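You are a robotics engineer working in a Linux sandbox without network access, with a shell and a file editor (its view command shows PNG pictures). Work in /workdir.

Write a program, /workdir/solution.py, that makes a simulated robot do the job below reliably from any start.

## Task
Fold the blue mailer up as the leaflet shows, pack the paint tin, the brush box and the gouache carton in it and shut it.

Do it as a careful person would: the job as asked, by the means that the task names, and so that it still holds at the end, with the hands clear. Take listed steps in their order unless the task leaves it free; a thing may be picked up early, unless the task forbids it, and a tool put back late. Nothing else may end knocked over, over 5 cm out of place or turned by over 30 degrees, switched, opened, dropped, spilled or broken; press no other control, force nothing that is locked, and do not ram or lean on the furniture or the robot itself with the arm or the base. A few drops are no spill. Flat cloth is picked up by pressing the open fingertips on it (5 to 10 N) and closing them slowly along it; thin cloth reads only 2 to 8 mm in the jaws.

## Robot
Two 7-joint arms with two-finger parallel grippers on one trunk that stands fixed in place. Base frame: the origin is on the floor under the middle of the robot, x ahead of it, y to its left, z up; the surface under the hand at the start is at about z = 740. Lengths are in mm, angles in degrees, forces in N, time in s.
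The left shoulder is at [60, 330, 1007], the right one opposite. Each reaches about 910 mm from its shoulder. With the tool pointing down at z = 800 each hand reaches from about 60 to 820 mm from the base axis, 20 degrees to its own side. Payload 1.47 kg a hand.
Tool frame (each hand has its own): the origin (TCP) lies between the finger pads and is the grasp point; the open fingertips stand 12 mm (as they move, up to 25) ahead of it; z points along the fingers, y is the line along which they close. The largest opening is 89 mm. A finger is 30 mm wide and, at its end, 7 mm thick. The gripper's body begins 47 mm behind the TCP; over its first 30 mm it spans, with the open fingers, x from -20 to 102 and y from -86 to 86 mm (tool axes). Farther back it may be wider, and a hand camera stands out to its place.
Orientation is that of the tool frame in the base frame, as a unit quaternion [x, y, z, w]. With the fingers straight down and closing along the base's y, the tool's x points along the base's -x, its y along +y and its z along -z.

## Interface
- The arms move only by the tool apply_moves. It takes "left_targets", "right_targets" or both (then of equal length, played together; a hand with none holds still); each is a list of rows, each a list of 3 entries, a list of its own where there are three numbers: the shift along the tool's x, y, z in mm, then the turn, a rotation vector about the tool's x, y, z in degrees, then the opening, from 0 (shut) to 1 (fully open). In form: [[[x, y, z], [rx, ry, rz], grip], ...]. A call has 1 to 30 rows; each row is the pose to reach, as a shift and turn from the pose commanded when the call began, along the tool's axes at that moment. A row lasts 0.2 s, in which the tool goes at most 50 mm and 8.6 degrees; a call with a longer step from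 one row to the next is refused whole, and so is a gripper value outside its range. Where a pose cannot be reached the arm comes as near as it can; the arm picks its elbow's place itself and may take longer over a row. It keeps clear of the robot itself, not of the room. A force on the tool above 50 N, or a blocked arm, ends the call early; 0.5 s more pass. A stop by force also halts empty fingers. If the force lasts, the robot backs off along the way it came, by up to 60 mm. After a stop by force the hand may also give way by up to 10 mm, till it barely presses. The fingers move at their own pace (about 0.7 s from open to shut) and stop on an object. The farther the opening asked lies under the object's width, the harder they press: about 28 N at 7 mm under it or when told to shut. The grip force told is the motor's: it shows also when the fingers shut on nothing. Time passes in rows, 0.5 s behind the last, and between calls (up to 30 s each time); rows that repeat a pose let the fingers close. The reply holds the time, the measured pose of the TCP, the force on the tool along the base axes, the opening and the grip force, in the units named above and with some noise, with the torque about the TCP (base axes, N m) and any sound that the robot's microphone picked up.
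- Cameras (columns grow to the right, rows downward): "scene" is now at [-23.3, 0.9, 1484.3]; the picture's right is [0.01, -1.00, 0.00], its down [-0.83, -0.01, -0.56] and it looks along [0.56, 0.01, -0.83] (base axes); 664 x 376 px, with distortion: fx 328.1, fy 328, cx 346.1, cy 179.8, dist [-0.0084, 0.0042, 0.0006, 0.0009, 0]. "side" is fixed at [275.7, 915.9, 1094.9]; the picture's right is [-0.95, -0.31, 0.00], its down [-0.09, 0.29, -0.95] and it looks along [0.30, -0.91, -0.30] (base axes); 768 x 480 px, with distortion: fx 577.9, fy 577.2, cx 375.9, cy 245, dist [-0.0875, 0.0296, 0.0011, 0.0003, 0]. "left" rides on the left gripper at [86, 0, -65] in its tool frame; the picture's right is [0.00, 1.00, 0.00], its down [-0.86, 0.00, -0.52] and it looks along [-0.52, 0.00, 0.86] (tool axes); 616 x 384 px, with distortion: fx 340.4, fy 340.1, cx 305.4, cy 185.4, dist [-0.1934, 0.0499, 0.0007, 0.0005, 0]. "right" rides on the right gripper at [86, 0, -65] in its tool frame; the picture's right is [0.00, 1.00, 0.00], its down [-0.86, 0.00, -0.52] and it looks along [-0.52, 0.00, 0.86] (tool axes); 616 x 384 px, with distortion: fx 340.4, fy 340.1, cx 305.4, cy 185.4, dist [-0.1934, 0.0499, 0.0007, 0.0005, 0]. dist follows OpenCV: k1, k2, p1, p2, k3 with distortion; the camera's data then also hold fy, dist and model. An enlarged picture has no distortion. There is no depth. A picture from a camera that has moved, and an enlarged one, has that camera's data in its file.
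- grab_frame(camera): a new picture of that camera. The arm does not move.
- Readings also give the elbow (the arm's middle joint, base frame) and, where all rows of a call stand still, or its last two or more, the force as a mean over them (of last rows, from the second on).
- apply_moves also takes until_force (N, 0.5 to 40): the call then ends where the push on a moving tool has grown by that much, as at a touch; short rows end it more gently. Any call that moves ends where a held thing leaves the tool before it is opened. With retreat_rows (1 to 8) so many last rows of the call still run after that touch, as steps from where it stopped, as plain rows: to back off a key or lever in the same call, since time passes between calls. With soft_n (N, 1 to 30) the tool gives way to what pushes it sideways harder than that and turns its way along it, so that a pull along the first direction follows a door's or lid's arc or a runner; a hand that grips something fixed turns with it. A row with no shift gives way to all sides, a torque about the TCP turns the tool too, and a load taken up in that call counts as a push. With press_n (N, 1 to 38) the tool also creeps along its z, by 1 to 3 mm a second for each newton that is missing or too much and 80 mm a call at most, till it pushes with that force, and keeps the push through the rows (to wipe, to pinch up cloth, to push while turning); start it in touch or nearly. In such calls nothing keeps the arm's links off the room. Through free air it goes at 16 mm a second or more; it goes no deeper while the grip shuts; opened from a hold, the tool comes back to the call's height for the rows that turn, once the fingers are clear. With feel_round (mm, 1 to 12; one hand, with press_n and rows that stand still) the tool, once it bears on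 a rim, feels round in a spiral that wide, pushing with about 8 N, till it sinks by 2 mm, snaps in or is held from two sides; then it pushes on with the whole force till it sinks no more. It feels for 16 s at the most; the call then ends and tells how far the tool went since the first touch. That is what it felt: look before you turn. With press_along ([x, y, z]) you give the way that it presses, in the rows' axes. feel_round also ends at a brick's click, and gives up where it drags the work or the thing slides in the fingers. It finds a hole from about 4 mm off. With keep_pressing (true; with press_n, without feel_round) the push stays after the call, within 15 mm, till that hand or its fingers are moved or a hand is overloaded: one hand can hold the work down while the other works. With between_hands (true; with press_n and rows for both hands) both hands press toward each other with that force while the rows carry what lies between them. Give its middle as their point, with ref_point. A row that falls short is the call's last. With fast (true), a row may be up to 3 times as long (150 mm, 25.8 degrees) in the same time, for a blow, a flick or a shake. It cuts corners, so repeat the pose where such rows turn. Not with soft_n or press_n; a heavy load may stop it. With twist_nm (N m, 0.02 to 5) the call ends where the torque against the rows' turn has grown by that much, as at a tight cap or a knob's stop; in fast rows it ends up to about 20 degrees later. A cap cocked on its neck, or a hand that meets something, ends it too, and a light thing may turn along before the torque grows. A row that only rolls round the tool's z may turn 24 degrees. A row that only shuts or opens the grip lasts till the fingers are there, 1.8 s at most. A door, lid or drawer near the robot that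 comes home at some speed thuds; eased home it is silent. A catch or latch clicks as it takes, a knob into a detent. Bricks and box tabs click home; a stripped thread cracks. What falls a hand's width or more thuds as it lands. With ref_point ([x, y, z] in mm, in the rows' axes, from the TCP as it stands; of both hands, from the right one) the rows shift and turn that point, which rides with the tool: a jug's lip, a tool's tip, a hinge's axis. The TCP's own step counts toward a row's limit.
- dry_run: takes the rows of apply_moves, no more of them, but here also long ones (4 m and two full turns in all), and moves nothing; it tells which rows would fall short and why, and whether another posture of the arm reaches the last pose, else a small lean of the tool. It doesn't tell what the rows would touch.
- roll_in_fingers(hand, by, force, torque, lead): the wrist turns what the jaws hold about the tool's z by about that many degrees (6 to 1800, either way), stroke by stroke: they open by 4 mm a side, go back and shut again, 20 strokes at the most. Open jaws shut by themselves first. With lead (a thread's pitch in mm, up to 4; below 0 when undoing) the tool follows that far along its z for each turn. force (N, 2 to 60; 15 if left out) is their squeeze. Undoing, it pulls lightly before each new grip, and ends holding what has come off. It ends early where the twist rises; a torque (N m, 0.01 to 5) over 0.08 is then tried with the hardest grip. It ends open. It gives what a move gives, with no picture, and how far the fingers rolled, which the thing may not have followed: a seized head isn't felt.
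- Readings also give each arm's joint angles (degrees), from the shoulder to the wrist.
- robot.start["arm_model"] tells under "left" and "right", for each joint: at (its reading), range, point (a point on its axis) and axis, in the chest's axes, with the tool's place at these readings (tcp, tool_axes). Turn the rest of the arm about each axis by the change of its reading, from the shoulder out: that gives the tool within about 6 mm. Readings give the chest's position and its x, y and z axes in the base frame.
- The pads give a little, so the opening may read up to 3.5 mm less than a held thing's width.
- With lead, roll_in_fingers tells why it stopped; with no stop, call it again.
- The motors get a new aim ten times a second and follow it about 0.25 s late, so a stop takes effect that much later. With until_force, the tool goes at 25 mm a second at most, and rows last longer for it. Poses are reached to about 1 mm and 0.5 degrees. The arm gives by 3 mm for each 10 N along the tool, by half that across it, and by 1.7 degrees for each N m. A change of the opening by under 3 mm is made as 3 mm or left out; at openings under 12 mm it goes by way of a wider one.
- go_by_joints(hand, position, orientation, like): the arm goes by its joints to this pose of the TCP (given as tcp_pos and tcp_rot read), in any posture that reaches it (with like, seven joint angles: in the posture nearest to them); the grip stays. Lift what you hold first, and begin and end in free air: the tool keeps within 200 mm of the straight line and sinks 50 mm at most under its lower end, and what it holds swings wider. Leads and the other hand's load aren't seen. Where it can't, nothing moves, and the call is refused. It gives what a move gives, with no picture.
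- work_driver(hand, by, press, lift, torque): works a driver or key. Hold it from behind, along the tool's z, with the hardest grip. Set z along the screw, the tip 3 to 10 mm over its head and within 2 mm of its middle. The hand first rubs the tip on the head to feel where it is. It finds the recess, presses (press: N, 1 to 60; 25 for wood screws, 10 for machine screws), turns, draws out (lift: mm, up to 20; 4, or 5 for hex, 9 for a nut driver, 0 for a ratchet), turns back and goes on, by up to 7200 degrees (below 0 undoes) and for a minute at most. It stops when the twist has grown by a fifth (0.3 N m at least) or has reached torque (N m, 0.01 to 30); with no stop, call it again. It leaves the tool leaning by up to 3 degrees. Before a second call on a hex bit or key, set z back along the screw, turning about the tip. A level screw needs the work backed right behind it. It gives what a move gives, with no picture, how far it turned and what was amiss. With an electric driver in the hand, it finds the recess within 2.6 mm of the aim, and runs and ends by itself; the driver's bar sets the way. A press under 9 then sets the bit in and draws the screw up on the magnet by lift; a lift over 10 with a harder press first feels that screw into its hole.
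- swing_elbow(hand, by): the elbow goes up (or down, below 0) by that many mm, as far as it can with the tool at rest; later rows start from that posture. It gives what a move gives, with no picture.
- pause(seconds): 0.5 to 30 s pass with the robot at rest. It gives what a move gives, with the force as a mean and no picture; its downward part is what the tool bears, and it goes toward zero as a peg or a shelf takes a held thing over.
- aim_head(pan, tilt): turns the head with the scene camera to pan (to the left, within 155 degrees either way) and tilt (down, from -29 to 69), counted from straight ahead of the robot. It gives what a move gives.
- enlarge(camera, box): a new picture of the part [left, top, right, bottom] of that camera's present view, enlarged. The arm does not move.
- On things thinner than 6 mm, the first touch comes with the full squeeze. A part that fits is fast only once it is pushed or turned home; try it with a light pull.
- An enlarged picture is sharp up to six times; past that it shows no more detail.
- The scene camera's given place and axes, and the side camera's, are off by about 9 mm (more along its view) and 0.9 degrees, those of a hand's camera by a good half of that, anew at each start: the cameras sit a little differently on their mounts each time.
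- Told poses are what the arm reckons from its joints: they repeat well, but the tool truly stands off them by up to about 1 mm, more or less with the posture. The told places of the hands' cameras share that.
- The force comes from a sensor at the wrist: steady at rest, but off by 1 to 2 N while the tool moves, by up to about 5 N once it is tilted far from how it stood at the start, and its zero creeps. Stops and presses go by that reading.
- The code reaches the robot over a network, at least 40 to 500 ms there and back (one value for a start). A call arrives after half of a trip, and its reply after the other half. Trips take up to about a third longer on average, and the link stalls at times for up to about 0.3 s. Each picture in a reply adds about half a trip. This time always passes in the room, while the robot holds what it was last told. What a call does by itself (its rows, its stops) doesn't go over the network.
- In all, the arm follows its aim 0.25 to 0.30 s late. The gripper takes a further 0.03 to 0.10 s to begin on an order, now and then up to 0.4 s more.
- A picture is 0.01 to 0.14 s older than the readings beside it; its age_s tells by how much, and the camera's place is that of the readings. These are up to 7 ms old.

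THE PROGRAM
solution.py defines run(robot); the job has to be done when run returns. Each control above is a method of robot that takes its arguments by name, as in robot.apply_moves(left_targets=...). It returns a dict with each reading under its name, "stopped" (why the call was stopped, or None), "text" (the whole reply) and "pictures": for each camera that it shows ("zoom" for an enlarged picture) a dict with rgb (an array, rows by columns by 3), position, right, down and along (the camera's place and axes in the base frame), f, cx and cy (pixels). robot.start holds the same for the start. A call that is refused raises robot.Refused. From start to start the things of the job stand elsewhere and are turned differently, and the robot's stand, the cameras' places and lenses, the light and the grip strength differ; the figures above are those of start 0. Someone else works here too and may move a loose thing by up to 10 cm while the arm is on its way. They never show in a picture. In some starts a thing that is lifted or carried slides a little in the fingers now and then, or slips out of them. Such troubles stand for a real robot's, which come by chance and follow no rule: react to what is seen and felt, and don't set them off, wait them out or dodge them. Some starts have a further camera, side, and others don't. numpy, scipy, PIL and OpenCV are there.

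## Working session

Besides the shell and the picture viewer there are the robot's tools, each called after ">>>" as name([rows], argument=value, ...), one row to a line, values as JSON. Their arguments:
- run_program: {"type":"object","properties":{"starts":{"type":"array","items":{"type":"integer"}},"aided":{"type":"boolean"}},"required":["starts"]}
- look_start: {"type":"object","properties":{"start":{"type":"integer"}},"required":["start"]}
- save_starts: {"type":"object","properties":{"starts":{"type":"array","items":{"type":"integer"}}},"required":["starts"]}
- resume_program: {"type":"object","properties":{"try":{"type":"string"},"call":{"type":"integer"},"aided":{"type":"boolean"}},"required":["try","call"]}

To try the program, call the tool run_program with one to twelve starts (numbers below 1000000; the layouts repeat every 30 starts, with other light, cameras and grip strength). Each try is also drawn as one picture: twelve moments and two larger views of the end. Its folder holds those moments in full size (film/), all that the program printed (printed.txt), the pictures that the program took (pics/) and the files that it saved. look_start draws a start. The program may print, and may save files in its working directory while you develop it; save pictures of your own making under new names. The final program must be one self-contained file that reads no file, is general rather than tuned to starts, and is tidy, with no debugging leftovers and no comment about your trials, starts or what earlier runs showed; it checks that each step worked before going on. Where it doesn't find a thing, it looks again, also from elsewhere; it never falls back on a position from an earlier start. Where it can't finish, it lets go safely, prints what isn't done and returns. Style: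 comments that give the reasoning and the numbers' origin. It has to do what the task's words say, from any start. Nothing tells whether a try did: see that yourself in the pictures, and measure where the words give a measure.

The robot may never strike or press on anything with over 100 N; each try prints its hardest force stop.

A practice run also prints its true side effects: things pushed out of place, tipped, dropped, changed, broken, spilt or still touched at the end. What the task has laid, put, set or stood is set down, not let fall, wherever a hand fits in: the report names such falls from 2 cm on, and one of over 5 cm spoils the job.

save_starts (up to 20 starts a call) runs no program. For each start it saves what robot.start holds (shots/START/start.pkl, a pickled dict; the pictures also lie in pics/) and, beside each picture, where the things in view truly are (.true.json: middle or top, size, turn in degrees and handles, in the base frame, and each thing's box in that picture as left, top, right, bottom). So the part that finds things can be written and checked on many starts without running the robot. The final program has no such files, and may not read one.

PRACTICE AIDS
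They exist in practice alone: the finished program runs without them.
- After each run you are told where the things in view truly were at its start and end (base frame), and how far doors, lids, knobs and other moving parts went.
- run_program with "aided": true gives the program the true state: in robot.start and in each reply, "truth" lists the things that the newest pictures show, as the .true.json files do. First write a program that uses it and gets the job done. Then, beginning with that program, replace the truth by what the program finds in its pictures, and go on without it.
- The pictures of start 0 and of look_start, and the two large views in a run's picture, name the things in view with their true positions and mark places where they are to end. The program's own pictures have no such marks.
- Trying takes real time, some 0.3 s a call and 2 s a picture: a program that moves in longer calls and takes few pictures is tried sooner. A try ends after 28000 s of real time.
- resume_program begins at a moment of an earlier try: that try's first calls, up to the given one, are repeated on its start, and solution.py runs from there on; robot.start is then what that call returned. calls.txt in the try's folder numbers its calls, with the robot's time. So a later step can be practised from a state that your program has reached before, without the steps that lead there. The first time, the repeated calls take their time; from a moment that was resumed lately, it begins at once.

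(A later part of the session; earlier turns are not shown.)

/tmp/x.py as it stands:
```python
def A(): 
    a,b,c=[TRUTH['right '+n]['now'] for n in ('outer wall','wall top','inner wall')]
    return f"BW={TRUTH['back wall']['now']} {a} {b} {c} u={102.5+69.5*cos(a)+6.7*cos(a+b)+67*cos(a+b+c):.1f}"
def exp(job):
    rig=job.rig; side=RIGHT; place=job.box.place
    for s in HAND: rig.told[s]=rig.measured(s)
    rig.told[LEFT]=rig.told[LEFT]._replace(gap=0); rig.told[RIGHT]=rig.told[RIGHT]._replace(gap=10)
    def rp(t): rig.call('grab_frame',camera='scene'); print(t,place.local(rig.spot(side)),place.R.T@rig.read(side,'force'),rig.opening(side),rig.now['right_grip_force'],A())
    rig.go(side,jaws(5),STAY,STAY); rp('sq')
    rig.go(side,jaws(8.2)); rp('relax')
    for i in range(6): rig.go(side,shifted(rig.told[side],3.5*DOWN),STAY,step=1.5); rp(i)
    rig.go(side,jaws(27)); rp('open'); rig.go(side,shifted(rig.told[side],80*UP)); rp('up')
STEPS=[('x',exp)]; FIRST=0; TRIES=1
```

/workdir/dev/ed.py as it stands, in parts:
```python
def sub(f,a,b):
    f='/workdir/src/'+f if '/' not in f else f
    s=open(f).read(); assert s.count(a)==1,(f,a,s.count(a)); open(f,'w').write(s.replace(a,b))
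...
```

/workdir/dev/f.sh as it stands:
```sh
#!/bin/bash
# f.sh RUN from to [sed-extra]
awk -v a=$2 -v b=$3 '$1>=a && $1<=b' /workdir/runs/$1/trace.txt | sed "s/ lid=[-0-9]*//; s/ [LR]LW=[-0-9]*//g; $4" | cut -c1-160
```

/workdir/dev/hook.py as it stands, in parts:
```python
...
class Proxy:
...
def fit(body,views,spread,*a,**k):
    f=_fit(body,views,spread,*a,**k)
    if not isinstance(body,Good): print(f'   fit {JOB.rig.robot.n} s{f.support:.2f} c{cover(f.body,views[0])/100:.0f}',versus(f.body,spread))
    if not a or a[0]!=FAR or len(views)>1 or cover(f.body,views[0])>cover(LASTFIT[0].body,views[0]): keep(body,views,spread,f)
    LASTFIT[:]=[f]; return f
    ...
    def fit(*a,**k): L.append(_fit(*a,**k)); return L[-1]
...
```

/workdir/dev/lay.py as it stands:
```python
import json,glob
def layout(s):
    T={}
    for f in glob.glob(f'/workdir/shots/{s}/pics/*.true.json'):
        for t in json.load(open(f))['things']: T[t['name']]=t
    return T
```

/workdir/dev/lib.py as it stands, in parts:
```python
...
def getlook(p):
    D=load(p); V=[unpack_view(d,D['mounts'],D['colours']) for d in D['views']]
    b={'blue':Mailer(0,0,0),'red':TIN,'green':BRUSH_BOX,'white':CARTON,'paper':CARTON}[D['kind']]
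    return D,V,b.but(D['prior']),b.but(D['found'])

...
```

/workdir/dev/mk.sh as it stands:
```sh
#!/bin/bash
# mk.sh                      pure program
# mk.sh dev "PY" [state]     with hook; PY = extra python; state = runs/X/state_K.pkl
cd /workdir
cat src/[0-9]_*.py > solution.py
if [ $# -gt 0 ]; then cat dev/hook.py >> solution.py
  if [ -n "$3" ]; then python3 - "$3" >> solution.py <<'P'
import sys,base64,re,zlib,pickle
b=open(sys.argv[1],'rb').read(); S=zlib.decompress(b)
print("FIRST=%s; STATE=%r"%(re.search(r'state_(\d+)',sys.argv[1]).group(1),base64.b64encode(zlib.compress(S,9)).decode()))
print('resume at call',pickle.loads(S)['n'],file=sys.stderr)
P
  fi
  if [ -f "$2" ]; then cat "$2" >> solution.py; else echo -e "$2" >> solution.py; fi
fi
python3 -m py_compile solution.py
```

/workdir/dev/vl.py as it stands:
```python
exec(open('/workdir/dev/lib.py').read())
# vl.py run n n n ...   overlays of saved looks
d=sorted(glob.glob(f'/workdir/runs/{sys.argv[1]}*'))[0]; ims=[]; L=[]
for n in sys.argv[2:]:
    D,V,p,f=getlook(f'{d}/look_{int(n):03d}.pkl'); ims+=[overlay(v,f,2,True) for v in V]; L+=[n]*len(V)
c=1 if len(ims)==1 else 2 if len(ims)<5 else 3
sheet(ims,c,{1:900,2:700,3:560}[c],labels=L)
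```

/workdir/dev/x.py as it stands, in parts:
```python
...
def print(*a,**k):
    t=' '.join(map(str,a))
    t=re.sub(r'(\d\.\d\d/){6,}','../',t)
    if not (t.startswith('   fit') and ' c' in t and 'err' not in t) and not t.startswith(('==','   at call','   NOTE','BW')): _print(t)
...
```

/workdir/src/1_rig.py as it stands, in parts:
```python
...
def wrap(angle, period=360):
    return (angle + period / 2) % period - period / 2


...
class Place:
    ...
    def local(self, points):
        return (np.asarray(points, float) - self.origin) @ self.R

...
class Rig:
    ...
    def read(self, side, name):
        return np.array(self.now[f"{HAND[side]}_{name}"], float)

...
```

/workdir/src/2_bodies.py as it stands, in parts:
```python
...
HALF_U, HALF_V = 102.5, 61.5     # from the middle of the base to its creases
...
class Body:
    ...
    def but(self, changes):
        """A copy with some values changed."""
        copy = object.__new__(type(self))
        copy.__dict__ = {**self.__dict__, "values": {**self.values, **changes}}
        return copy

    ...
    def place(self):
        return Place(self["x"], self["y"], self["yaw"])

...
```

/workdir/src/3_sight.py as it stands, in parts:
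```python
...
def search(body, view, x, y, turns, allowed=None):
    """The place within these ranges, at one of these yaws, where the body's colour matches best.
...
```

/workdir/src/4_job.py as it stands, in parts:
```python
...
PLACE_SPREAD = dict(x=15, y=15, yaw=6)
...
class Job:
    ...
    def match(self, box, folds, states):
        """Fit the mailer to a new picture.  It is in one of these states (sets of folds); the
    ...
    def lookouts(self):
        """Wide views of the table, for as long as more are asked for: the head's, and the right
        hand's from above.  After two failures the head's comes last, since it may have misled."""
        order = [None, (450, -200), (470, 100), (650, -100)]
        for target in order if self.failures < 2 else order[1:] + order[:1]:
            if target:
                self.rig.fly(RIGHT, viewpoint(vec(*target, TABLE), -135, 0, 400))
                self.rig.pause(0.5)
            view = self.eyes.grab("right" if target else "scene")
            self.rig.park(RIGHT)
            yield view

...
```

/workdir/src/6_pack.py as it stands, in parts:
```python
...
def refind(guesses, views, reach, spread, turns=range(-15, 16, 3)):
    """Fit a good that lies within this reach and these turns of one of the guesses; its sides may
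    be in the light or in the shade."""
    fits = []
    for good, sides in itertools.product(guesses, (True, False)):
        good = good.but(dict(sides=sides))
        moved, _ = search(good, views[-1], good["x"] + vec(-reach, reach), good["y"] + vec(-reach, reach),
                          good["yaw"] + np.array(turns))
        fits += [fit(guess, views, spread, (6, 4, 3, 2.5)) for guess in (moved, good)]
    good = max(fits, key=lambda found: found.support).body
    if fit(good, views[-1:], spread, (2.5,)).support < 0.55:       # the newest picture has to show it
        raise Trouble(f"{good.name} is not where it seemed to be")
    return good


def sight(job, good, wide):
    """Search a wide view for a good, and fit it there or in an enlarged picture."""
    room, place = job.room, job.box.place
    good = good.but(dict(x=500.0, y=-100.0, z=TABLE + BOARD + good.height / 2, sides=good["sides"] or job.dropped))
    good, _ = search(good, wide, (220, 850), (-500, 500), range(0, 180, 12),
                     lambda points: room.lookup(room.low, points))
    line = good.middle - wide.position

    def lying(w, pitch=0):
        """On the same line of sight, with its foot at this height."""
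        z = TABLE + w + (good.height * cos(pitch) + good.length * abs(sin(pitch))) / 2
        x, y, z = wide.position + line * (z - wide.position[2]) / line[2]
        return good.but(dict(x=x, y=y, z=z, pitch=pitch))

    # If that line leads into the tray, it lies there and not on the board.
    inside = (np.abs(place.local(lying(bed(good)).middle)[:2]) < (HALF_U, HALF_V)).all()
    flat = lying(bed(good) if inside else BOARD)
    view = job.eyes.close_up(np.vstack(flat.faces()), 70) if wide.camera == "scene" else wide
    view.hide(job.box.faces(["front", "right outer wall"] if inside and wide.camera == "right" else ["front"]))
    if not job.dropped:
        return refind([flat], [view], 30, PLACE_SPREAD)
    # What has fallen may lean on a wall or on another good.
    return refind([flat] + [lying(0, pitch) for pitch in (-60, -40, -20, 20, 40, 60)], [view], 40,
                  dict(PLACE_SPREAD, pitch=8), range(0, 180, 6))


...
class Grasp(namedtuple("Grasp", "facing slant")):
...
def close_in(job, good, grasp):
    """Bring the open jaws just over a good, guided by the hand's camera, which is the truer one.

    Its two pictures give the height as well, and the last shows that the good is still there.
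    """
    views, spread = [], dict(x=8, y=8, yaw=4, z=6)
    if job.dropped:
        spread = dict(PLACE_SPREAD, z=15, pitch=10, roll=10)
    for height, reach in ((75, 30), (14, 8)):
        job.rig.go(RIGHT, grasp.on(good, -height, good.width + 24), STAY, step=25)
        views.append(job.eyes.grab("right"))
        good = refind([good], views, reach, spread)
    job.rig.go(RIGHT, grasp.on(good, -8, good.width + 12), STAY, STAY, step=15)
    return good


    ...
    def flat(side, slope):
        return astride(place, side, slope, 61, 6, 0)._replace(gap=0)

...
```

View /workdir/view/m.png

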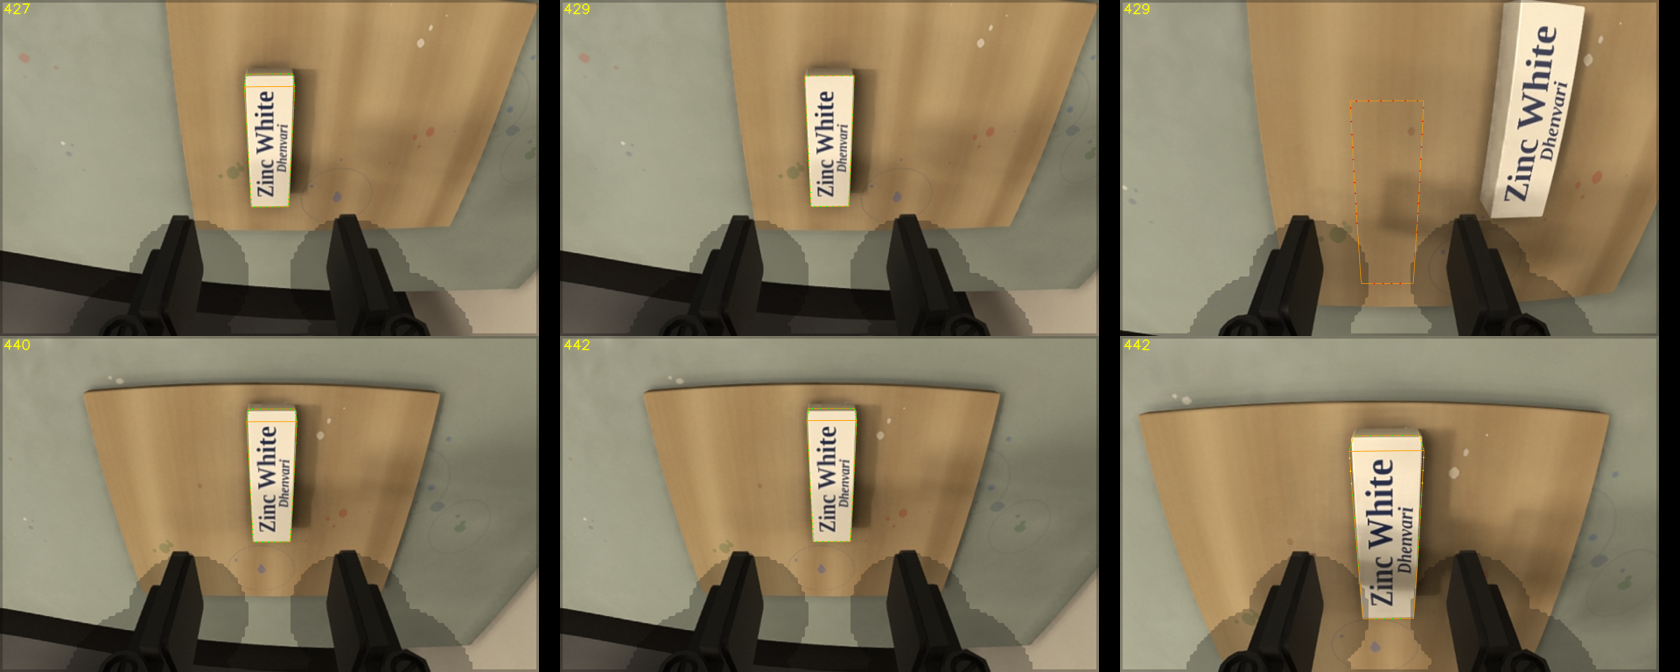

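```bash
cd /workdir; cat dev/lib.py | head -60; python3 dev/vl.py 101_start46 283 307 313
```

```text
import glob,json,pickle,time,sys
exec(compile(''.join(open(_f).read() for _f in sorted(glob.glob('/workdir/src/[0-9]_*.py'))),'/workdir/solution.py','exec'))
from PIL import Image
np.set_printoptions(precision=1,suppress=True,linewidth=200)
exec(open('/workdir/dev/lay.py').read())
class StartOnly:
    Refused=type('Refused',(Exception,),{})
    def __init__(s,n): s.start=pickle.load(open(f'/workdir/shots/{n}/start.pkl','rb'))
def overlay(view,body,scale=1,all_=False):
    im=np.clip(view.raw*(140/np.median(view.raw))**0.7,0,255).astype(np.uint8); im[view.open<0.5]=im[view.open<0.5]*0.75
    im=cv2.resize(im,None,fx=scale,fy=scale,interpolation=cv2.INTER_CUBIC)
    F=body.faces(); pairs,n=view.rim(F); P=view.project(np.vstack(F))
    px=lambda p:tuple(int(c*16) for c in (p+0.5)*scale-0.5)
    if all_:
        for i in view.shown(F): cv2.polylines(im,[np.array([px(p) for p in view.project(F[i])],np.int32)],True,(255,160,0),1,cv2.LINE_AA,4)
    if len(pairs):
        m=P[pairs].mean(1); d=view.edges(body.colour,m,n,4)
        for a,e in zip(m,d): cv2.circle(im,px(a),18,(255,0,0) if np.isnan(e) else (255,255,0) if abs(e)>1.5 else (0,255,0),-1,cv2.LINE_AA,4)
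    return im
def sheet(ims,cols,w,out='/workdir/view/m.png',labels=None):
    h=int(w*0.6); W=np.zeros((h*((len(ims)+cols-1)//cols),w*cols,3),np.uint8)
    for i,im in enumerate(ims):
        s=min(w/im.shape[1],h/im.shape[0]); im=cv2.resize(im,(int(im.shape[1]*s),int(im.shape[0]*s)),interpolation=cv2.INTER_AREA)
        if labels: cv2.putText(im,str(labels[i]),(3,13),0,0.45,(255,255,0),1,cv2.LINE_AA)
        W[h*(i//cols):,w*(i%cols):][:im.shape[0],:im.shape[1]]=im
    Image.fromarray(W).save(out)
import zlib
def load(p): return pickle.loads(zlib.decompress(open(p,'rb').read()))
def unpack_view(d,mounts,colours):
    v=object.__new__(View); v.camera=d['camera']; v.raw=cv2.imdecode(np.frombuffer(d['png'],np.uint8),-1).astype(np.float32); v.told=d['told']; v.focal=d['focal']; v.centre=d['centre']; v.lens=d['lens']; v.open=cv2.imdecode(np.frombuffer(d['open'],np.uint8),-1).astype(np.float32)/255
    v.remount(mounts[v.camera]); v.balance(colours[v.camera]); return v
def room_pic(room,view):
    im=sample(view.raw,view.project(room.grid)); im=np.clip(im*(140/np.median(view.raw))**0.7,0,255).astype(np.uint8)
    im=cv2.resize(im,None,fx=2,fy=2); 
    for m,c in (((room.inside>0).astype(np.uint8),(0,255,0)),(room.taken,(255,0,0))):
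        cs,_=cv2.findContours(cv2.resize(m,None,fx=2,fy=2,interpolation=cv2.INTER_NEAREST),cv2.RETR_LIST,cv2.CHAIN_APPROX_NONE); cv2.drawContours(im,cs,-1,c,1)
    return np.ascontiguousarray(im[::-1,::-1])

def getlook(p):
    D=load(p); V=[unpack_view(d,D['mounts'],D['colours']) for d in D['views']]
    b={'blue':Mailer(0,0,0),'red':TIN,'green':BRUSH_BOX,'white':CARTON,'paper':CARTON}[D['kind']]
    return D,V,b.but(D['prior']),b.but(D['found'])

def getjob(p):
    S=load(p); r=type('R',(),dict(start={**S['now'],**S['start']}))(); job=Job(r)
    job.box=Mailer(0,0,0).but(S['box']); job.room=object.__new__(Room); job.room.__dict__.update(S['room'],grid=table_grid(Room.X,Room.Y,Room.CELL))
    job.rig.arms[RIGHT].bound=min(-445,S['room']['right_end']+45); job.rig.things=lambda:[job.box.balls(),job.room.balls]; job.S=S
    return job
def why(arm,way,other=None):
    p=arm.plan(way,other)
    if p.postures is None: return 'unreachable'
    Q=p.postures; B=[arm.balls(q,max(w.gap or 0 for w in way)) for q in Q]; m=np.minimum(Q-arm.low,arm.high-Q).min(0)
    return f"score {p.score:.0f} jnt{m.argmin()+1} {m.min():.0f} elb {Q[:,3].min():.0f} swing {Q[np.abs(Q[:,2]).argmax(),2]:.0f} wall {min(map(arm.wall_room,B)):.0f}"+(f" apart {min(clearance(b,other) for b in B):.0f}" if other is not None else '')
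```

View /workdir/view/m.png

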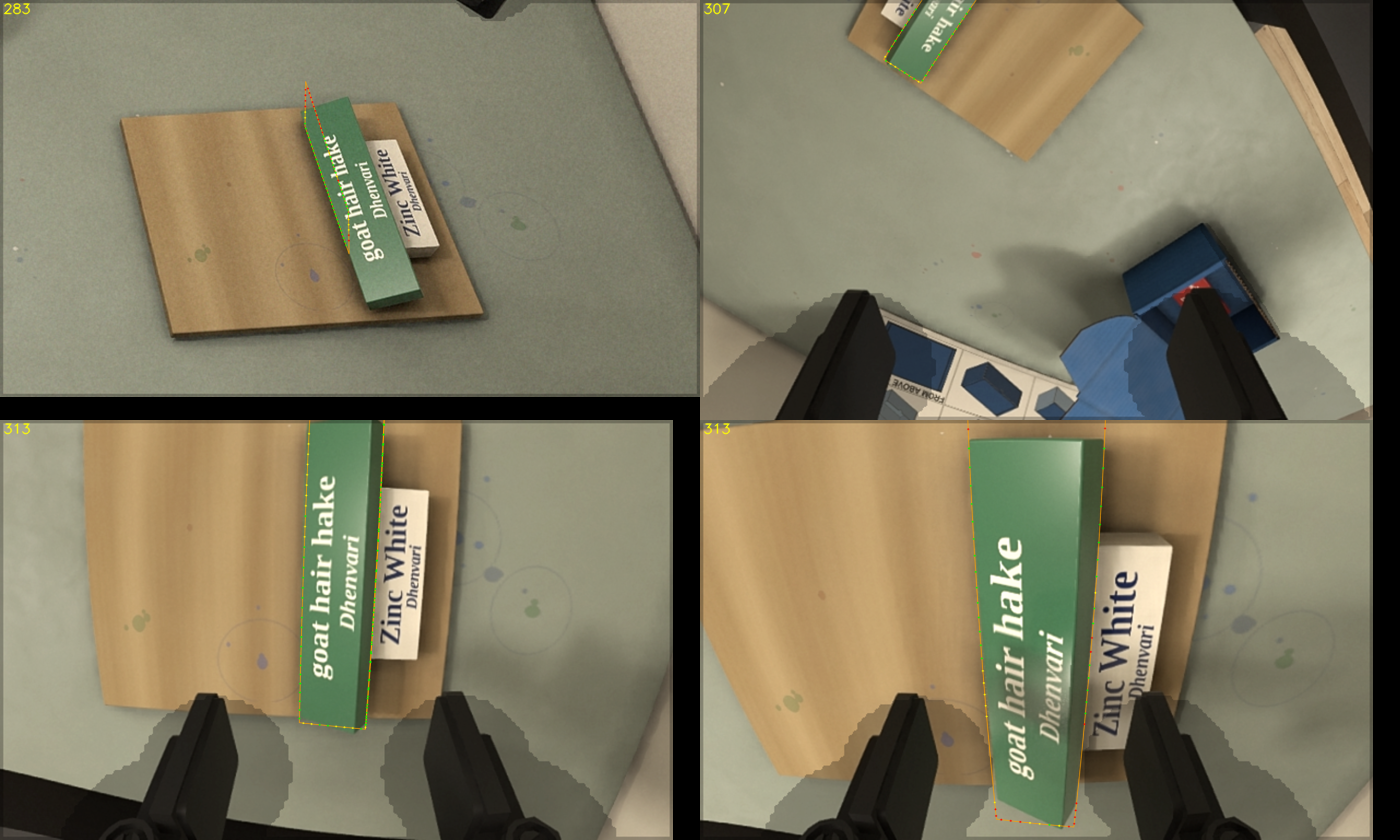

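```bash
cd /workdir; export OMP_NUM_THREADS=1; python3 - <<'E'
exec(open('dev/ed.py').read())
sub('6_pack.py','''    good = max(fits, key=lambda found: found.support).body
''','''    # Of fits that are about as good, the level one is the likeliest.
    good = max(fits, key=lambda found: found.support - math.hypot(found.body["pitch"], found.body["roll"]) / 600).body
''')
sub('6_pack.py','''    # What has fallen may lean on a wall or on another good.
    return refind([flat] + [lying(0, pitch) for pitch in (-60, -40, -20, 20, 40, 60)], [view], 40,
                  dict(PLACE_SPREAD, pitch=8), range(0, 180, 6))
''','''    guesses = rolled(flat)
    if (np.abs(place.local(flat.middle)[:2]) < (HALF_U + 100, HALF_V + 100)).all():       # it may lean on a wall
        guesses += [lying(0, pitch) for pitch in (-60, -40, -20, 20, 40, 60)]
    return refind(guesses, [view], 40, dict(PLACE_SPREAD, pitch=8, roll=8), range(0, 180, 6))
''')
sub('6_pack.py','''def sight(job, good, wide):''','''def rolled(good):
    """What has fallen may have one long edge up on another good."""
    return [good.but({"roll": roll}) for roll in (0, -28, 28)]


def sight(job, good, wide):''')
sub('6_pack.py','''        good = refind([good], views, reach, spread)
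    job.rig''','''        good = refind(rolled(good) if job.dropped else [good], views, reach, spread)
    job.rig''')
sub('4_job.py','(450, -200), (470, 100)','(470, -250), (470, 100)')
E
cat > dev/t.py <<'E'
exec(open('/workdir/dev/lib.py').read())
for n in (234,240,283,294,307,311,313,332,423,427,436,442):
    D,V,p,f=getlook(f'runs/101_start46/look_{n}.pkl'); t=D['truth'][{'red':'paint tin','green':'brush box'}.get(D['kind'],'gouache carton')]
    t0=time.time()
    if n in (234,283,294,307,423,436): g=refind(rolled(p),V,40,dict(PLACE_SPREAD,pitch=8,roll=8),range(0,180,6))
    else:
        if n in (311,313): p=last
        g=refind(rolled(p),V,30 if len(V)==1 else 8,D['spread'])
    last=g
    print(n,D['kind'],g.middle-t['centre'],round(wrap(g['yaw']-t['yaw'],180)),'p%.0f r%.0f'%(g['pitch'],g['roll']),g['sides'],t['tilt'],'%.2f'%fit(g,V,D['spread'],(2.5,)).support,'%.1fs'%(time.time()-t0))
E
python3 dev/t.py
```

```text
234 red [1.  3.9 0. ] 0 p-0 r-2 True 0 1.00 0.9s
240 red [ 0.   1.4 -0.2] 0 p1 r0 False 0 1.00 0.4s
283 green [ 3.   1.2 -8. ] 3 p-4 r-28 False 30 0.96 0.8s
294 green [ 2.9  1.1 -8. ] 3 p-4 r-28 False 30 0.96 0.9s
307 green [ 2.5  1.  -8. ] 0 p-1 r-24 False 30 1.00 0.9s
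311 green [4.  2.4 4. ] 0 p-1 r-1 True 30 0.94 0.4s
313 green [-1.5  1.6 -3.7] 0 p-0 r-29 True 30 0.95 0.5s
332 green [-1.4  0.6 -2.8] 0 p0 r-0 False 0 1.00 0.5s
423 paper [1.9 3.3 0.5] 0 p0 r-1 False 0 1.00 0.9s
427 white [0.8 0.9 0.5] 0 p2 r0 False 0 1.00 0.5s
436 paper [0.8 4.3 0.5] 0 p0 r-1 False 0 1.00 0.8s
442 paper [-0.5  1.2 -0.7] 0 p1 r0 False 0 1.00 0.4s
```

```bash
cd /workdir; (cat dev/xb.py; echo "STEPS=steps(((TIN,'brush box',5,33,0),(BRUSH_BOX,'gouache carton',0,24,0),(CARTON,'goods board',95,0,20))); FIRST=0") > dev/x.py; dev/mk.sh dev dev/x.py runs/089_start46/state_9.pkl
```

```text
resume at call 214
```

>>> resume_program(try="089_start46", call=214, aided=true)

```text
start 46: the program ran to its end; ended at 687 s after 127 calls; force stops 0; side effects: none; picture: runs/102_start46/film.png
truly, at the start (base frame, mm): blue mailer middle [452.0, 117.0, 741.0], turned -150.0 degrees; paint tin middle [398.0, -225.0, 757.0], turned 7.0 degrees; blue mailer inside top [454.0, 113.0, 743.0], turned -150.0 degrees; brush box middle [407.0, -302.0, 757.0], turned 7.0 degrees; gouache carton middle [415.0, -369.0, 757.0], turned 7.0 degrees; goods board middle [406.0, -294.0, 744.0], turned 7.0 degrees; blue mailer right outer wall middle [332.0, 48.0, 741.0], turned to 0.0 degrees (shut 90.0, open 0.0); blue mailer right back ear middle [388.0, -29.0, 741.0], turned to 0.0 degrees (shut 90.0, open 0.0); blue mailer right wall top middle [299.0, 30.0, 741.0], turned to 0.0 degrees (shut 90.0, open 0.0); blue mailer back wall middle [500.0, 33.0, 741.0], turned to -0.0 degrees (shut 90.0, open 0.0); blue mailer right inner wall middle [267.0, 11.0, 741.0], turned to 0.0 degrees (shut 90.0, open 0.0); blue mailer right front ear middle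 [295.0, 136.0, 741.0], turned to -0.0 degrees (shut 90.0, open 0.0); blue mailer front wall middle [405.0, 200.0, 741.0], turned to 0.0 degrees (shut 90.0, open 0.0); blue mailer right lid wing middle [444.0, -107.0, 741.0], turned to 0.0 degrees (shut 90.0, open 0.0); blue mailer lid middle [546.0, -49.0, 741.0], turned to 0.0 degrees (shut 90.0, open 0.0); blue mailer left back ear middle [610.0, 98.0, 741.0], turned to 0.0 degrees (shut 90.0, open 0.0)
truly, at the end (base frame, mm): blue mailer middle [456.0, 140.0, 741.0], turned -93.0 degrees; paint tin middle [459.0, 141.0, 751.0], turned 86.0 degrees; blue mailer inside top [460.0, 140.0, 743.0], turned -93.0 degrees; brush box middle [459.0, 143.0, 767.0], turned 86.0 degrees; gouache carton middle [459.0, 141.0, 783.0], turned 87.0 degrees; goods board middle [406.0, -294.0, 744.0], turned 7.0 degrees; blue mailer left wall top middle [462.0, 240.0, 810.0], turned to 93.0 degrees (shut 90.0, open 0.0); blue mailer left front ear middle [428.0, 242.0, 775.0], turned to 89.5 degrees (shut 90.0, open 0.0); blue mailer left lid wing middle [578.0, 251.0, 842.0], turned to -1.4 degrees (shut 90.0, open 0.0); blue mailer left outer wall middle [462.0, 244.0, 776.0], turned to 89.6 degrees (shut 90.0, open 0.0); blue mailer left inner wall middle [462.0, 237.0, 776.0], turned to 86.4 degrees (shut 90.0, open 0.0); blue mailer right lid wing middle [563.0, 16.0, 842.0], turned to 0.0 degrees (shut 90.0, open 0.0); blue mailer right wall top middle [450.0, 40.0, 811.0], turned to 87.8 degrees (shut 90.0, open 0.0); blue mailer front wall middle [395.0, 144.0, 776.0], turned to 89.9 degrees (shut 90.0, open 0.0); blue mailer lid middle [570.0, 134.0, 842.0], turned to -57.5 degrees (shut 90.0, open 0.0); blue mailer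 right outer wall middle [450.0, 37.0, 776.0], turned to 89.6 degrees (shut 90.0, open 0.0)
truly, parts that move: blue mailer right outer wall turns from 90 (shut) to 0 (open) degrees: 0 at the start, 0 to 89.6 on the way, 89.6 at the end; blue mailer right back ear turns from 90 (shut) to 0 (open) degrees: 0 at the start, 0 to 89.5 on the way, 89.5 at the end; blue mailer right wall top turns from 90 (shut) to 0 (open) degrees: 0 at the start, 0 to 87.8 on the way, 87.8 at the end; blue mailer back wall turns from 90 (shut) to 0 (open) degrees: -0 at the start, -0 to 89 on the way, 89 at the end; blue mailer right inner wall turns from 90 (shut) to 0 (open) degrees: 0 at the start, 0 to 91.6 on the way, 91.6 at the end; blue mailer right front ear turns from 90 (shut) to 0 (open) degrees: -0 at the start, -0 to 89.5 on the way, 89.5 at the end; blue mailer front wall turns from 90 (shut) to 0 (open) degrees: 0 at the start, 0 to 89.9 on the way, 89.9 at the end; blue mailer right lid wing turns from 90 (shut) to 0 (open) degrees: 0 at the start, 0 to 0 on the way, 0 at the end
   fit 217 scene 1.00/0.99/0.53/0.43/1.00 red err [ 1.8  3.9  0.  -0.3] p0 r0 /0
   fit 221 right 0.84/0.84/1.00/1.00/1.00 red err [ 0.7  1.5  0.1 -0.1] p0 r0 /0
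   fit 223 right 1.00/1.00/0.94/0.94/1.00 red err [-0.1  1.3 -1.3 -0.2] p0 r0 /0
DROP the paint tin 5 33 [ 1.6 46.1 17. ] -2 0
   fit 234 scene ../1.00 red err [1.4 3.6 0.  0.3] p0 r2 /0
   fit 238 right ../1.00 red err [-1.6  0.8  0.9  0.6] p3 r0 /0
   fit 240 right ../1.00 red err [-1.7  0.7 -0.2  0.5] p2 r0 /0
SLID [ 5.4 15.1  0. ]
   fit 248 right ../1.00 red err [-0.9  1.1  0.6  0.3] p3 r-1 /0
   fit 250 right ../1.00 red err [-0.7  1.2 -0.5  0.4] p1 r-0 /0
   fit 263 scene 1.00/1.00/0.79/0.79/1.00 red err [1.  1.2 0.  0.5] p0 r0 /0
   fit 266 scene 0.99/1.00/0.49/0.39/1.00 green err [ 2.6  4.2  0.  -0.2] p0 r0 /0
   fit 270 right 1.00/1.00/1.00/1.00/1.00 green err [-1.3  0.9 -3.4 -0.3] p0 r0 /0
   fit 272 right 1.00/1.00/1.00/1.00/1.00 green err [-1.3  1.  -3.5 -0.2] p0 r0 /0
DROP the brush box 0 24 [-2.5 69.8 17. ] 0 180
   fit 283 scene ../1.00 green err [ 1.8  4.   0.  -0.6] p-2 r0 /180
   fit 287 right ../1.00 green err [ 0.7  1.  -1.9  0.1] p0 r0 /180
   fit 289 right ../1.00 green err [-1.8  0.6 -2.9  0.1] p-1 r-0 /180
   fit 302 scene 0.51/0.50/0.94/0.94/0.94 green err [ 0.5 -0.2  0.   0.4] p0 r0 /180
   fit 305 scene 0.84/0.84/1.00/1.00/1.00 white err [ 1.8  5.3  0.5 -0.1] p0 r0 /0
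   fit 309 right 0.86/0.75/1.00/1.00/1.00 white err [-0.4  1.5 -1.2 -0.2] p0 r0 /0
   fit 311 right 0.84/0.84/1.00/1.00/1.00 white err [-0.6  1.5 -1.9 -0.2] p0 r0 /0
DROP the gouache carton 95 0 [99.1 -5.1 16. ] 26 10
   fit 322 scene ../1.00 white err [-0.6  4.8  1.5  0.3] p9 r3 /10
   fit 326 right ../1.00 paper err [-1.2  0.   2.1  0.4] p1 r2 /10
   fit 328 right ../1.00 paper err [-1.3  0.   1.   0.5] p1 r3 /10
   fit 341 scene 0.84/0.84/1.00/1.00/1.00 white err [ 0.1  0.7  0.5 -0.3] p0 r0 /0
The mailer is folded, packed and shut.
```

```bash
cd /workdir; dev/f.sh 098_start73 134 150 | cut -c1-190; grep -n "click" runs/098_start73/log.txt | head; dev/f.sh 098_start79 180 195| cut -c1-190;  grep -n "click" runs/098_start79/log.txt | head; grep -h "Trouble" runs/09[0-8]*/log.txt runs/08*/log.txt | cut -c1-100 | sed 's/row [0-9]*//; s/at [0-9]* N.*//' | sort | uniq -c | sort -rn | head -30
```

```text
134 apply 320s |l -67,-64,47 F1,-0,-1 g3 |r 99,-15,25 F-0,1,2 g75 | BW=80 FW=88 LBE=78 LFE=78 RBE=91 RFE=90 RIW=77 ROW=89 RWT=63 @2,-1,3 0 t1
135 apply 323s |l -66,-64,48 F3,0,1 g3 |r 98,-15,25 F-2,-0,0 g19 | BW=81 FW=88 LBE=78 LFE=78 RBE=90 RFE=90 RIW=111 ROW=90 RWT=57 @3,-2,3 0 t2
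136 apply 324s |l -67,-64,48 F2,-2,0 g3 |r 98,-34,19 F-2,1,1 g19 | BW=81 FW=88 LBE=78 LFE=78 RBE=90 RFE=90 RIW=116 ROW=90 RWT=54 @3,-4,3 -1 t2
137 apply 325s |l -67,-64,48 F1,-1,0 g3 |r 99,-35,18 F-1,1,0 g18 | BW=82 FW=88 LBE=78 LFE=78 RBE=90 RFE=90 RIW=116 ROW=90 RWT=55 @3,-4,3 -1 t2
138 apply 327s |l -69,-65,48 F-2,-2,-0 g3 |r 101,-34,17 F3,1,0 g9 | BW=82 FW=88 LBE=78 LFE=78 RBE=90 RFE=90 RIW=120 ROW=90 RWT=59 @1,-4,3 -1 t1
139 apply 328s |l -69,-64,48 F-3,-1,-0 g3 |r 101,-35,17 F5,1,1 g9 | BW=82 FW=88 LBE=78 LFE=78 RBE=90 RFE=90 RIW=120 ROW=90 RWT=60 @1,-4,3 -1 t1
140 apply 330s |l -69,-65,48 F-5,-2,-2 g3 |r 100,-34,16 F7,0,7 g9 | BW=82 FW=88 LBE=78 LFE=78 RBE=90 RFE=90 RIW=119 ROW=90 RWT=60 @1,-3,3 -1 t1
141 apply 331s |l -70,-64,47 F-5,-2,-3 g3 |r 99,-34,15 F8,-0,10 g10 | BW=82 FW=88 LBE=78 LFE=78 RBE=90 RFE=90 RIW=119 ROW=90 RWT=61 @-1,-2,3 -1 t1
142 apply 333s |l -70,-64,47 F-6,-1,-3 g3 |r 99,-34,14 F13,-1,17 g9 | BW=82 FW=88 LBE=78 LFE=78 RBE=90 RFE=90 RIW=119 ROW=90 RWT=61 @-1,-2,3 -1 t1
143 apply 334s |l -70,-64,48 F-6,-1,-3 g3 |r 98,-34,14 F14,-0,21 g9 | BW=82 FW=89 LBE=78 LFE=78 RBE=90 RFE=90 RIW=118 ROW=90 RWT=62 @-2,-3,3 -1 t1
144 apply 335s |l -70,-64,48 F-7,-1,-3 g3 |r 98,-34,13 F19,-1,28 g9 | BW=83 FW=89 LBE=78 LFE=78 RBE=90 RFE=90 RIW=114 ROW=90 RWT=65 @-2,-3,4 -1 t1
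145 apply 336s |l -71,-65,48 F-8,-1,-3 g3 |r 98,-34,13 F19,-2,32 g10 | BW=83 FW=89 LBE=78 LFE=78 RBE=90 RFE=90 RIW=111 ROW=90 RWT=69 @-2,-3,4 -1 t1
146 apply 338s |l -71,-65,48 F-8,-1,-3 g3 |r 97,-33,12 F22,-1,37 g10 | BW=83 FW=89 LBE=78 LFE=78 RBE=90 RFE=90 RIW=105 ROW=90 RWT=74 @-3,-3,4 -1 t1
147 apply 339s |l -72,-64,49 F-2,-0,0 g3 |r 96,-32,12 F2,-0,3 g10 | BW=84 FW=89 LBE=78 LFE=78 RBE=90 RFE=90 RIW=101 ROW=90 RWT=79 @-4,-2,4 0 t1
148 apply 341s |l -71,-64,48 F1,0,-0 g3 |r 96,-32,12 F-0,-0,0 g35 | BW=88 FW=89 LBE=78 LFE=78 RBE=90 RFE=90 RIW=101 ROW=90 RWT=78 @-3,-2,4 0 t1
149 apply 343s |l -71,-64,48 F-0,-0,-0 g3 |r 96,-10,77 F0,-0,-1 g35 | FW=89 LBE=78 LFE=78 RBE=90 RFE=90 RIW=101 ROW=90 RWT=78 @-3,-2,4 0 t1
150 apply 344s |l -71,-64,48 F-0,-0,-0 g3 |r 96,-10,116 F1,-0,-1 g35 | FW=89 LBE=78 LFE=78 RBE=90 RFE=90 RIW=101 ROW=90 RWT=78 @-3,-2,4 0 t1
42:   NOTE 147 heard: click, click
66:   NOTE 208 heard: click, click
180 apply 445s |l -237,-14,7 F-0,3,-2 g0 |r 68,-63,47 F1,0,1 g3 | BW=88 FW=89 LFE=81 LIW=3 LOW=5 LWT=3 RBE=90 RFE=90 RIW=91 ROW=90 RWT=88 @5,-1,4 -0 t1
181 apply 449s |l -109,-15,125 F-1,2,-2 g0 |r 68,-62,47 F1,0,0 g3 | FW=89 LFE=89 LIW=7 LOW=80 LWT=7 RBE=90 RFE=90 RIW=91 ROW=90 RWT=88 @5,1,4 -0 t1
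182 apply 453s |l -95,-15,68 F-0,-0,2 g76 |r 69,-63,47 F-0,0,-1 g3 | FW=89 LBE=90 LFE=90 LIW=11 LOW=89 LWT=82 RFE=90 RIW=91 ROW=90 RWT=88 @5,-2,4 -0 t1
183 apply 455s |l -98,-15,26 F0,-0,3 g76 |r 69,-63,47 F-0,0,-1 g3 | FW=89 LBE=89 LFE=90 LIW=44 LOW=89 LWT=98 RBE=90 RFE=90 RIW=91 ROW=90 RWT=88 @6,-1,2 -0 t1
184 apply 458s |l -93,-15,26 F12,-2,6 g24 |r 63,-63,48 F-11,2,-4 g3 | FW=89 LBE=90 LFE=90 LIW=67 LOW=89 LWT=95 RBE=90 RFE=90 RIW=91 ROW=90 RWT=88 @1,-2,3 -0 t1
185 apply 460s |l -94,-24,28 F7,7,20 g24 |r 64,-68,46 F-8,-3,-5 g3 | FW=90 LBE=90 LFE=90 LIW=69 LOW=89 LWT=94 RBE=90 RFE=90 RIW=91 ROW=90 RWT=88 @-1,-8,2 2
186 apply 462s |l -94,-25,29 F7,5,22 g22 |r 65,-68,46 F-7,-3,-5 g4 | FW=90 LBE=90 LFE=90 LIW=75 LOW=89 LWT=90 RBE=90 RFE=90 RIW=91 ROW=90 RWT=88 @-1,-8,1 3
187 apply 465s |l -95,-23,31 F-2,4,2 g14 |r 67,-67,47 F1,-4,-1 g3 | FW=90 LBE=90 LFE=90 LIW=103 LOW=90 LWT=71 RBE=90 RFE=90 RIW=91 ROW=90 RWT=88 @3,-7,2 1
188 apply 466s |l -95,-24,26 F8,5,28 g14 |r 67,-67,46 F-2,-3,-3 g3 | FW=90 LBE=90 LFE=90 LIW=104 LOW=90 LWT=71 RBE=90 RFE=90 RIW=91 ROW=90 RWT=88 @3,-7,2 2
189 apply 468s |l -97,-28,16 F4,5,15 g11 |r 66,-67,47 F-4,-4,-4 g3 | FW=90 LBE=90 LFE=90 LIW=109 LOW=90 LWT=69 RBE=90 RFE=90 RIW=91 ROW=90 RWT=88 @2,-7,2 2
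190 apply 469s |l -97,-29,13 F4,1,21 g11 |r 66,-67,47 F-4,-3,-3 g3 | FW=91 LBE=90 LFE=90 LIW=109 LOW=90 LWT=69 RBE=90 RFE=90 RIW=91 ROW=90 RWT=88 @2,-7,2 2
191 apply 471s |l -97,-28,13 F5,-3,30 g11 |r 66,-67,47 F-4,-3,-3 g3 | FW=91 LBE=90 LFE=90 LIW=109 LOW=90 LWT=70 RBE=90 RFE=90 RIW=91 ROW=90 RWT=88 @2,-7,2 2
192 apply 472s |l -97,-27,12 F5,-6,38 g11 |r 66,-67,47 F-5,-3,-4 g3 | FW=91 LBE=90 LFE=90 LIW=109 LOW=90 LWT=70 RBE=90 RFE=90 RIW=91 ROW=90 RWT=88 @2,-7,2 2
193 apply 474s |l -97,-25,12 F-1,-1,6 g11 |r 65,-67,47 F-1,-0,-1 g3 | FW=90 LBE=90 LFE=90 LIW=110 LOW=90 LWT=69 RBE=90 RFE=90 RIW=91 ROW=90 RWT=88 @2,-6,2 2
194 apply 476s |l -97,-25,12 F-1,-0,3 g36 |r 65,-67,46 F-0,-1,-1 g3 | FW=90 LBE=90 LFE=90 LIW=110 LOW=90 LWT=69 RBE=90 RFE=90 RIW=91 ROW=90 RWT=88 @2,-6,2 1
195 apply 477s |l -98,-5,78 F-1,-0,1 g36 |r 65,-66,47 F0,0,0 g3 | FW=90 LBE=90 LFE=90 LIW=110 LOW=90 LWT=69 RFE=90 RIW=91 ROW=90 RWT=88 @2,-5,2 1
43:   NOTE 148 heard: click, click
78:   NOTE 224 heard: click, click
      6 Trouble in packing the paint tin: the right hand lost what it held.
      5 Trouble in pack: the right arm cannot reach there.
      5 Trouble in folding up the front wall: stopped in  (left hand): the force on the tool passed its
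      4 Trouble in packing the paint tin: the fingers find no room beside the paint tin.
      4 Trouble in folding up the front wall: the front wall stands at 2 degrees only.
      4 Trouble in folding up the front wall: stopped in  (right hand): the force on the tool passed it
      3 Trouble in shutting the lid: cut.
      3 Trouble in packing the gouache carton: the right hand lost what it held.
      3 Trouble in pack: the gouache carton is not where it seemed to be.
      3 Trouble in locking the left side wall: the side wall is not between the fingers.
      3 Trouble in folding up the front wall: the front wall stands at 1 degrees only.
      3 Trouble in folding up the front wall: stopped in  (right hand): the arm was blocked (hand on so
      3 Trouble in folding the lid's wings: the right arm cannot reach there.
      3 Trouble in folding the lid's wings: cut.
      3 Trouble in folding in the right ears: an ear still stands out.
      2 Trouble in packing the brush box: the brush box is not where it seemed to be.
      2 Trouble in far: the brush box does not lie as it should.
      1 Trouble in x: a pose was out of reach.
      1 Trouble in packing the brush box: the right hand lost what it held.
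      1 Trouble in locking the right side wall: stopped in  (right hand): the force on the tool passed 
      1 Trouble in locking the left side wall: the mailer has been moved.
      1 Trouble in locking the left side wall: stopped in  (left hand): the force on the tool passed it
      1 Trouble in folding up the front wall: the front wall stands at 8 degrees only.
      1 Trouble in folding up the front wall: the front wall stands at 6 degrees only.
      1 Trouble in folding up the front wall: stopped in  (right hand): the force on the tool passed i
      1 Trouble in folding up the back wall: the right hand lost what it held.
      1 Trouble in folding up the back wall: the mailer does not look as it should.
      1 Trouble in folding up the back wall: the back wall stands at 53 degrees only.
      1 Trouble in folding the lid's wings: go_by_joints was refused: it found no way there; nothing moved.
```

```bash
cd /workdir; sed -n '50,80p' runs/098_start79/log.txt | cut -c1-150; python3 - <<'E'
import glob,re,numpy as np
# the fit errors before each lock, over recent runs
for d in sorted(glob.glob('/workdir/runs/09[678]_start*')):
    L=open(d+'/log.txt').read().split('\n'); out=[]; step=0
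    for l in L:
        m=re.match(r'== (\d+)',l)
        if m: step=int(m.group(1))+1
        m=re.search(r'e\((-?\d+),(-?\d+),(-?\d+)\)',l)
        if m and step in (5,6) and 'OW=' in l and (not out or out[-1][0]!=step): out.append((step,m.group(0)))
    print(d[-11:],out)
E
```

```text
== 5 king the right side wall n=160 t=404 
   fit 162 s0.75 c668 (462,243,-106) e(2,3,-0)t1
   fit 162 s0.73 c668 (462,243,-106) e(2,3,-0)t1
   at call 162 BW=88 FW=90 LBE=79 LFE=81 RBE=90 RFE=90 RIW=91 ROW=90 RWT=88 lid=-15
Trouble in locking the left side wall: the mailer has been moved.
   fit 167 s0.77 c788 (461,243,-105) e(1,3,1)
   fit 167 s0.84 c791 (461,244,-105) e(1,4,1)
   fit 170 s0.92 c192 (461,244,-105) e(1,4,1)
   fit 170 s0.91 c192 (461,244,-105) e(1,4,1)
   fit 174 s0.87 c199 (461,231,-105) e(2,5,0)t1
   fit 174 s0.87 c199 (461,231,-105) e(2,5,0)t1
   fit 175 s0.82 c198 (461,230,-105) e(2,4,0)t1 LFE=80/81 LBE=81/79 LOW=-0/0? LWT=1/-0? LIW=1/-0?
   fit 175 s0.82 c198 (461,230,-105) e(2,4,0)t1 LFE=80/81 LBE=80/79 LOW=-0/0? LWT=1/-0? LIW=1/-0?
   STOP 193 stopped in row 3 (left hand): the force on the tool passed its limit at 50 N (the readings are from after the stop); the commanded
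   at call 193 BW=88 FW=90 LBE=90 LFE=90 LIW=110 LOW=90 LWT=69 RBE=90 RFE=90 RIW=91 ROW=90 RWT=88 lid=-16
Trouble in locking the left side wall: stopped in row 3 (left hand): the force on the tool passed its limit at 50 N (the readings are from after the s
   fit 202 s0.59 c624 (456,234,-104) e(1,3,0) LFE=80/90 LBE=80/90 LW=6/-1 LOW=-1/90 LWT=1/69 LIW=1/110
   fit 202 s0.58 c623 (456,234,-104) e(1,3,0) LFE=80/90 LBE=80/90 LW=6/-1 LOW=-0/90 LWT=1/69 LIW=1/110
   fit 204 s0.46 c624 (457,238,-104) e(2,7,0) LFE=80/90 LBE=79/90 LOW=-0/90 LWT=1/69 LIW=1/110
   fit 204 s0.61 c624 (456,235,-104) e(1,4,0) LFE=80/90 LBE=80/90 LW=6/-1 LOW=-0/90 LWT=1/69 LIW=1/110
   fit 205 s0.68 c710 (456,234,-103) e(1,3,1) back=85/88 lid=-14/-16 flap=-4/0 LFE=69/90 LBE=73/90 LW=5/-1 LOW=-37/90 LWT=-23/69 LIW=1/110 RW=2/0?
   fit 205 s0.66 c709 (456,234,-103) e(1,3,1) back=85/88 lid=-14/-16 flap=-4/0 LFE=69/90 LBE=73/90 LW=4/-1 LOW=-43/90 LWT=-23/69 LIW=1/110 RW=2/0?
   fit 208 s0.73 c113 (456,234,-104) e(1,3,0) LFE=69/90 LWT=-23/69
   fit 208 s0.74 c113 (456,234,-104) e(1,3,0) LFE=69/90 LWT=-23/69
   fit 212 s0.57 c106 (460,230,-105) e(1,4,0) LFE=69/87 LIW=1/64
   fit 212 s0.58 c106 (460,230,-105) e(1,4,0) LFE=69/87 LIW=1/64
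   fit 213 s0.90 c146 (460,230,-105) e(1,4,0) LFE=69/87 LBE=73/90? LOW=50/90? LWT=48/69? LIW=67/64
   fit 213 s0.90 c146 (460,230,-105) e(1,4,0) LFE=69/87 LBE=73/90? LOW=50/90? LWT=48/69? LIW=67/64
   NOTE 224 heard: click, click
   fit 231 s0.79 c110 (460,231,-105) e(1,4,0) LOW=88/90? LWT=87/88 LIW=93/91?
   fit 231 s0.79 c110 (460,231,-105) e(1,4,0) LOW=88/90? LWT=87/88 LIW=93/91?
096_start60 [(5, 'e(2,-1,-0)'), (6, 'e(2,1,1)')]
096_start61 [(5, 'e(1,-2,-0)'), (6, 'e(2,-1,0)')]
096_start62 [(5, 'e(2,-1,0)'), (6, 'e(3,0,1)')]
096_start63 [(5, 'e(6,-1,-0)'), (6, 'e(6,1,0)')]
096_start64 [(5, 'e(2,-0,0)'), (6, 'e(4,1,1)')]
096_start65 [(5, 'e(4,-1,0)'), (6, 'e(4,-0,0)')]
096_start66 [(5, 'e(4,-1,0)'), (6, 'e(5,1,1)')]
096_start67 [(5, 'e(3,-1,0)'), (6, 'e(4,0,1)')]
096_start68 [(5, 'e(2,-0,-0)'), (6, 'e(1,2,0)')]
096_start69 [(5, 'e(3,-0,0)'), (6, 'e(3,1,1)')]
096_start70 [(5, 'e(4,1,-0)'), (6, 'e(4,3,0)')]
096_start71 [(5, 'e(3,-2,0)'), (6, 'e(2,0,0)')]
097_start71 [(5, 'e(3,-1,-0)'), (6, 'e(3,1,0)')]
098_start50 [(5, 'e(3,-4,-0)'), (6, 'e(3,-1,0)')]
098_start58 [(5, 'e(2,-2,-0)'), (6, 'e(2,1,1)')]
098_start72 [(5, 'e(2,-1,-0)'), (6, 'e(4,0,1)')]
098_start73 [(5, 'e(3,1,-0)'), (6, 'e(3,2,-0)')]
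098_start74 [(5, 'e(3,-2,-0)'), (6, 'e(3,0,0)')]
098_start75 [(5, 'e(2,-1,-0)'), (6, 'e(3,0,0)')]
098_start76 [(5, 'e(4,-1,-0)'), (6, 'e(4,1,-0)')]
098_start77 [(5, 'e(5,-2,0)'), (6, 'e(7,-0,1)')]
098_start78 [(5, 'e(2,-2,-1)'), (6, 'e(3,0,0)')]
098_start79 [(5, 'e(3,6,-0)'), (6, 'e(2,4,0)')]
```

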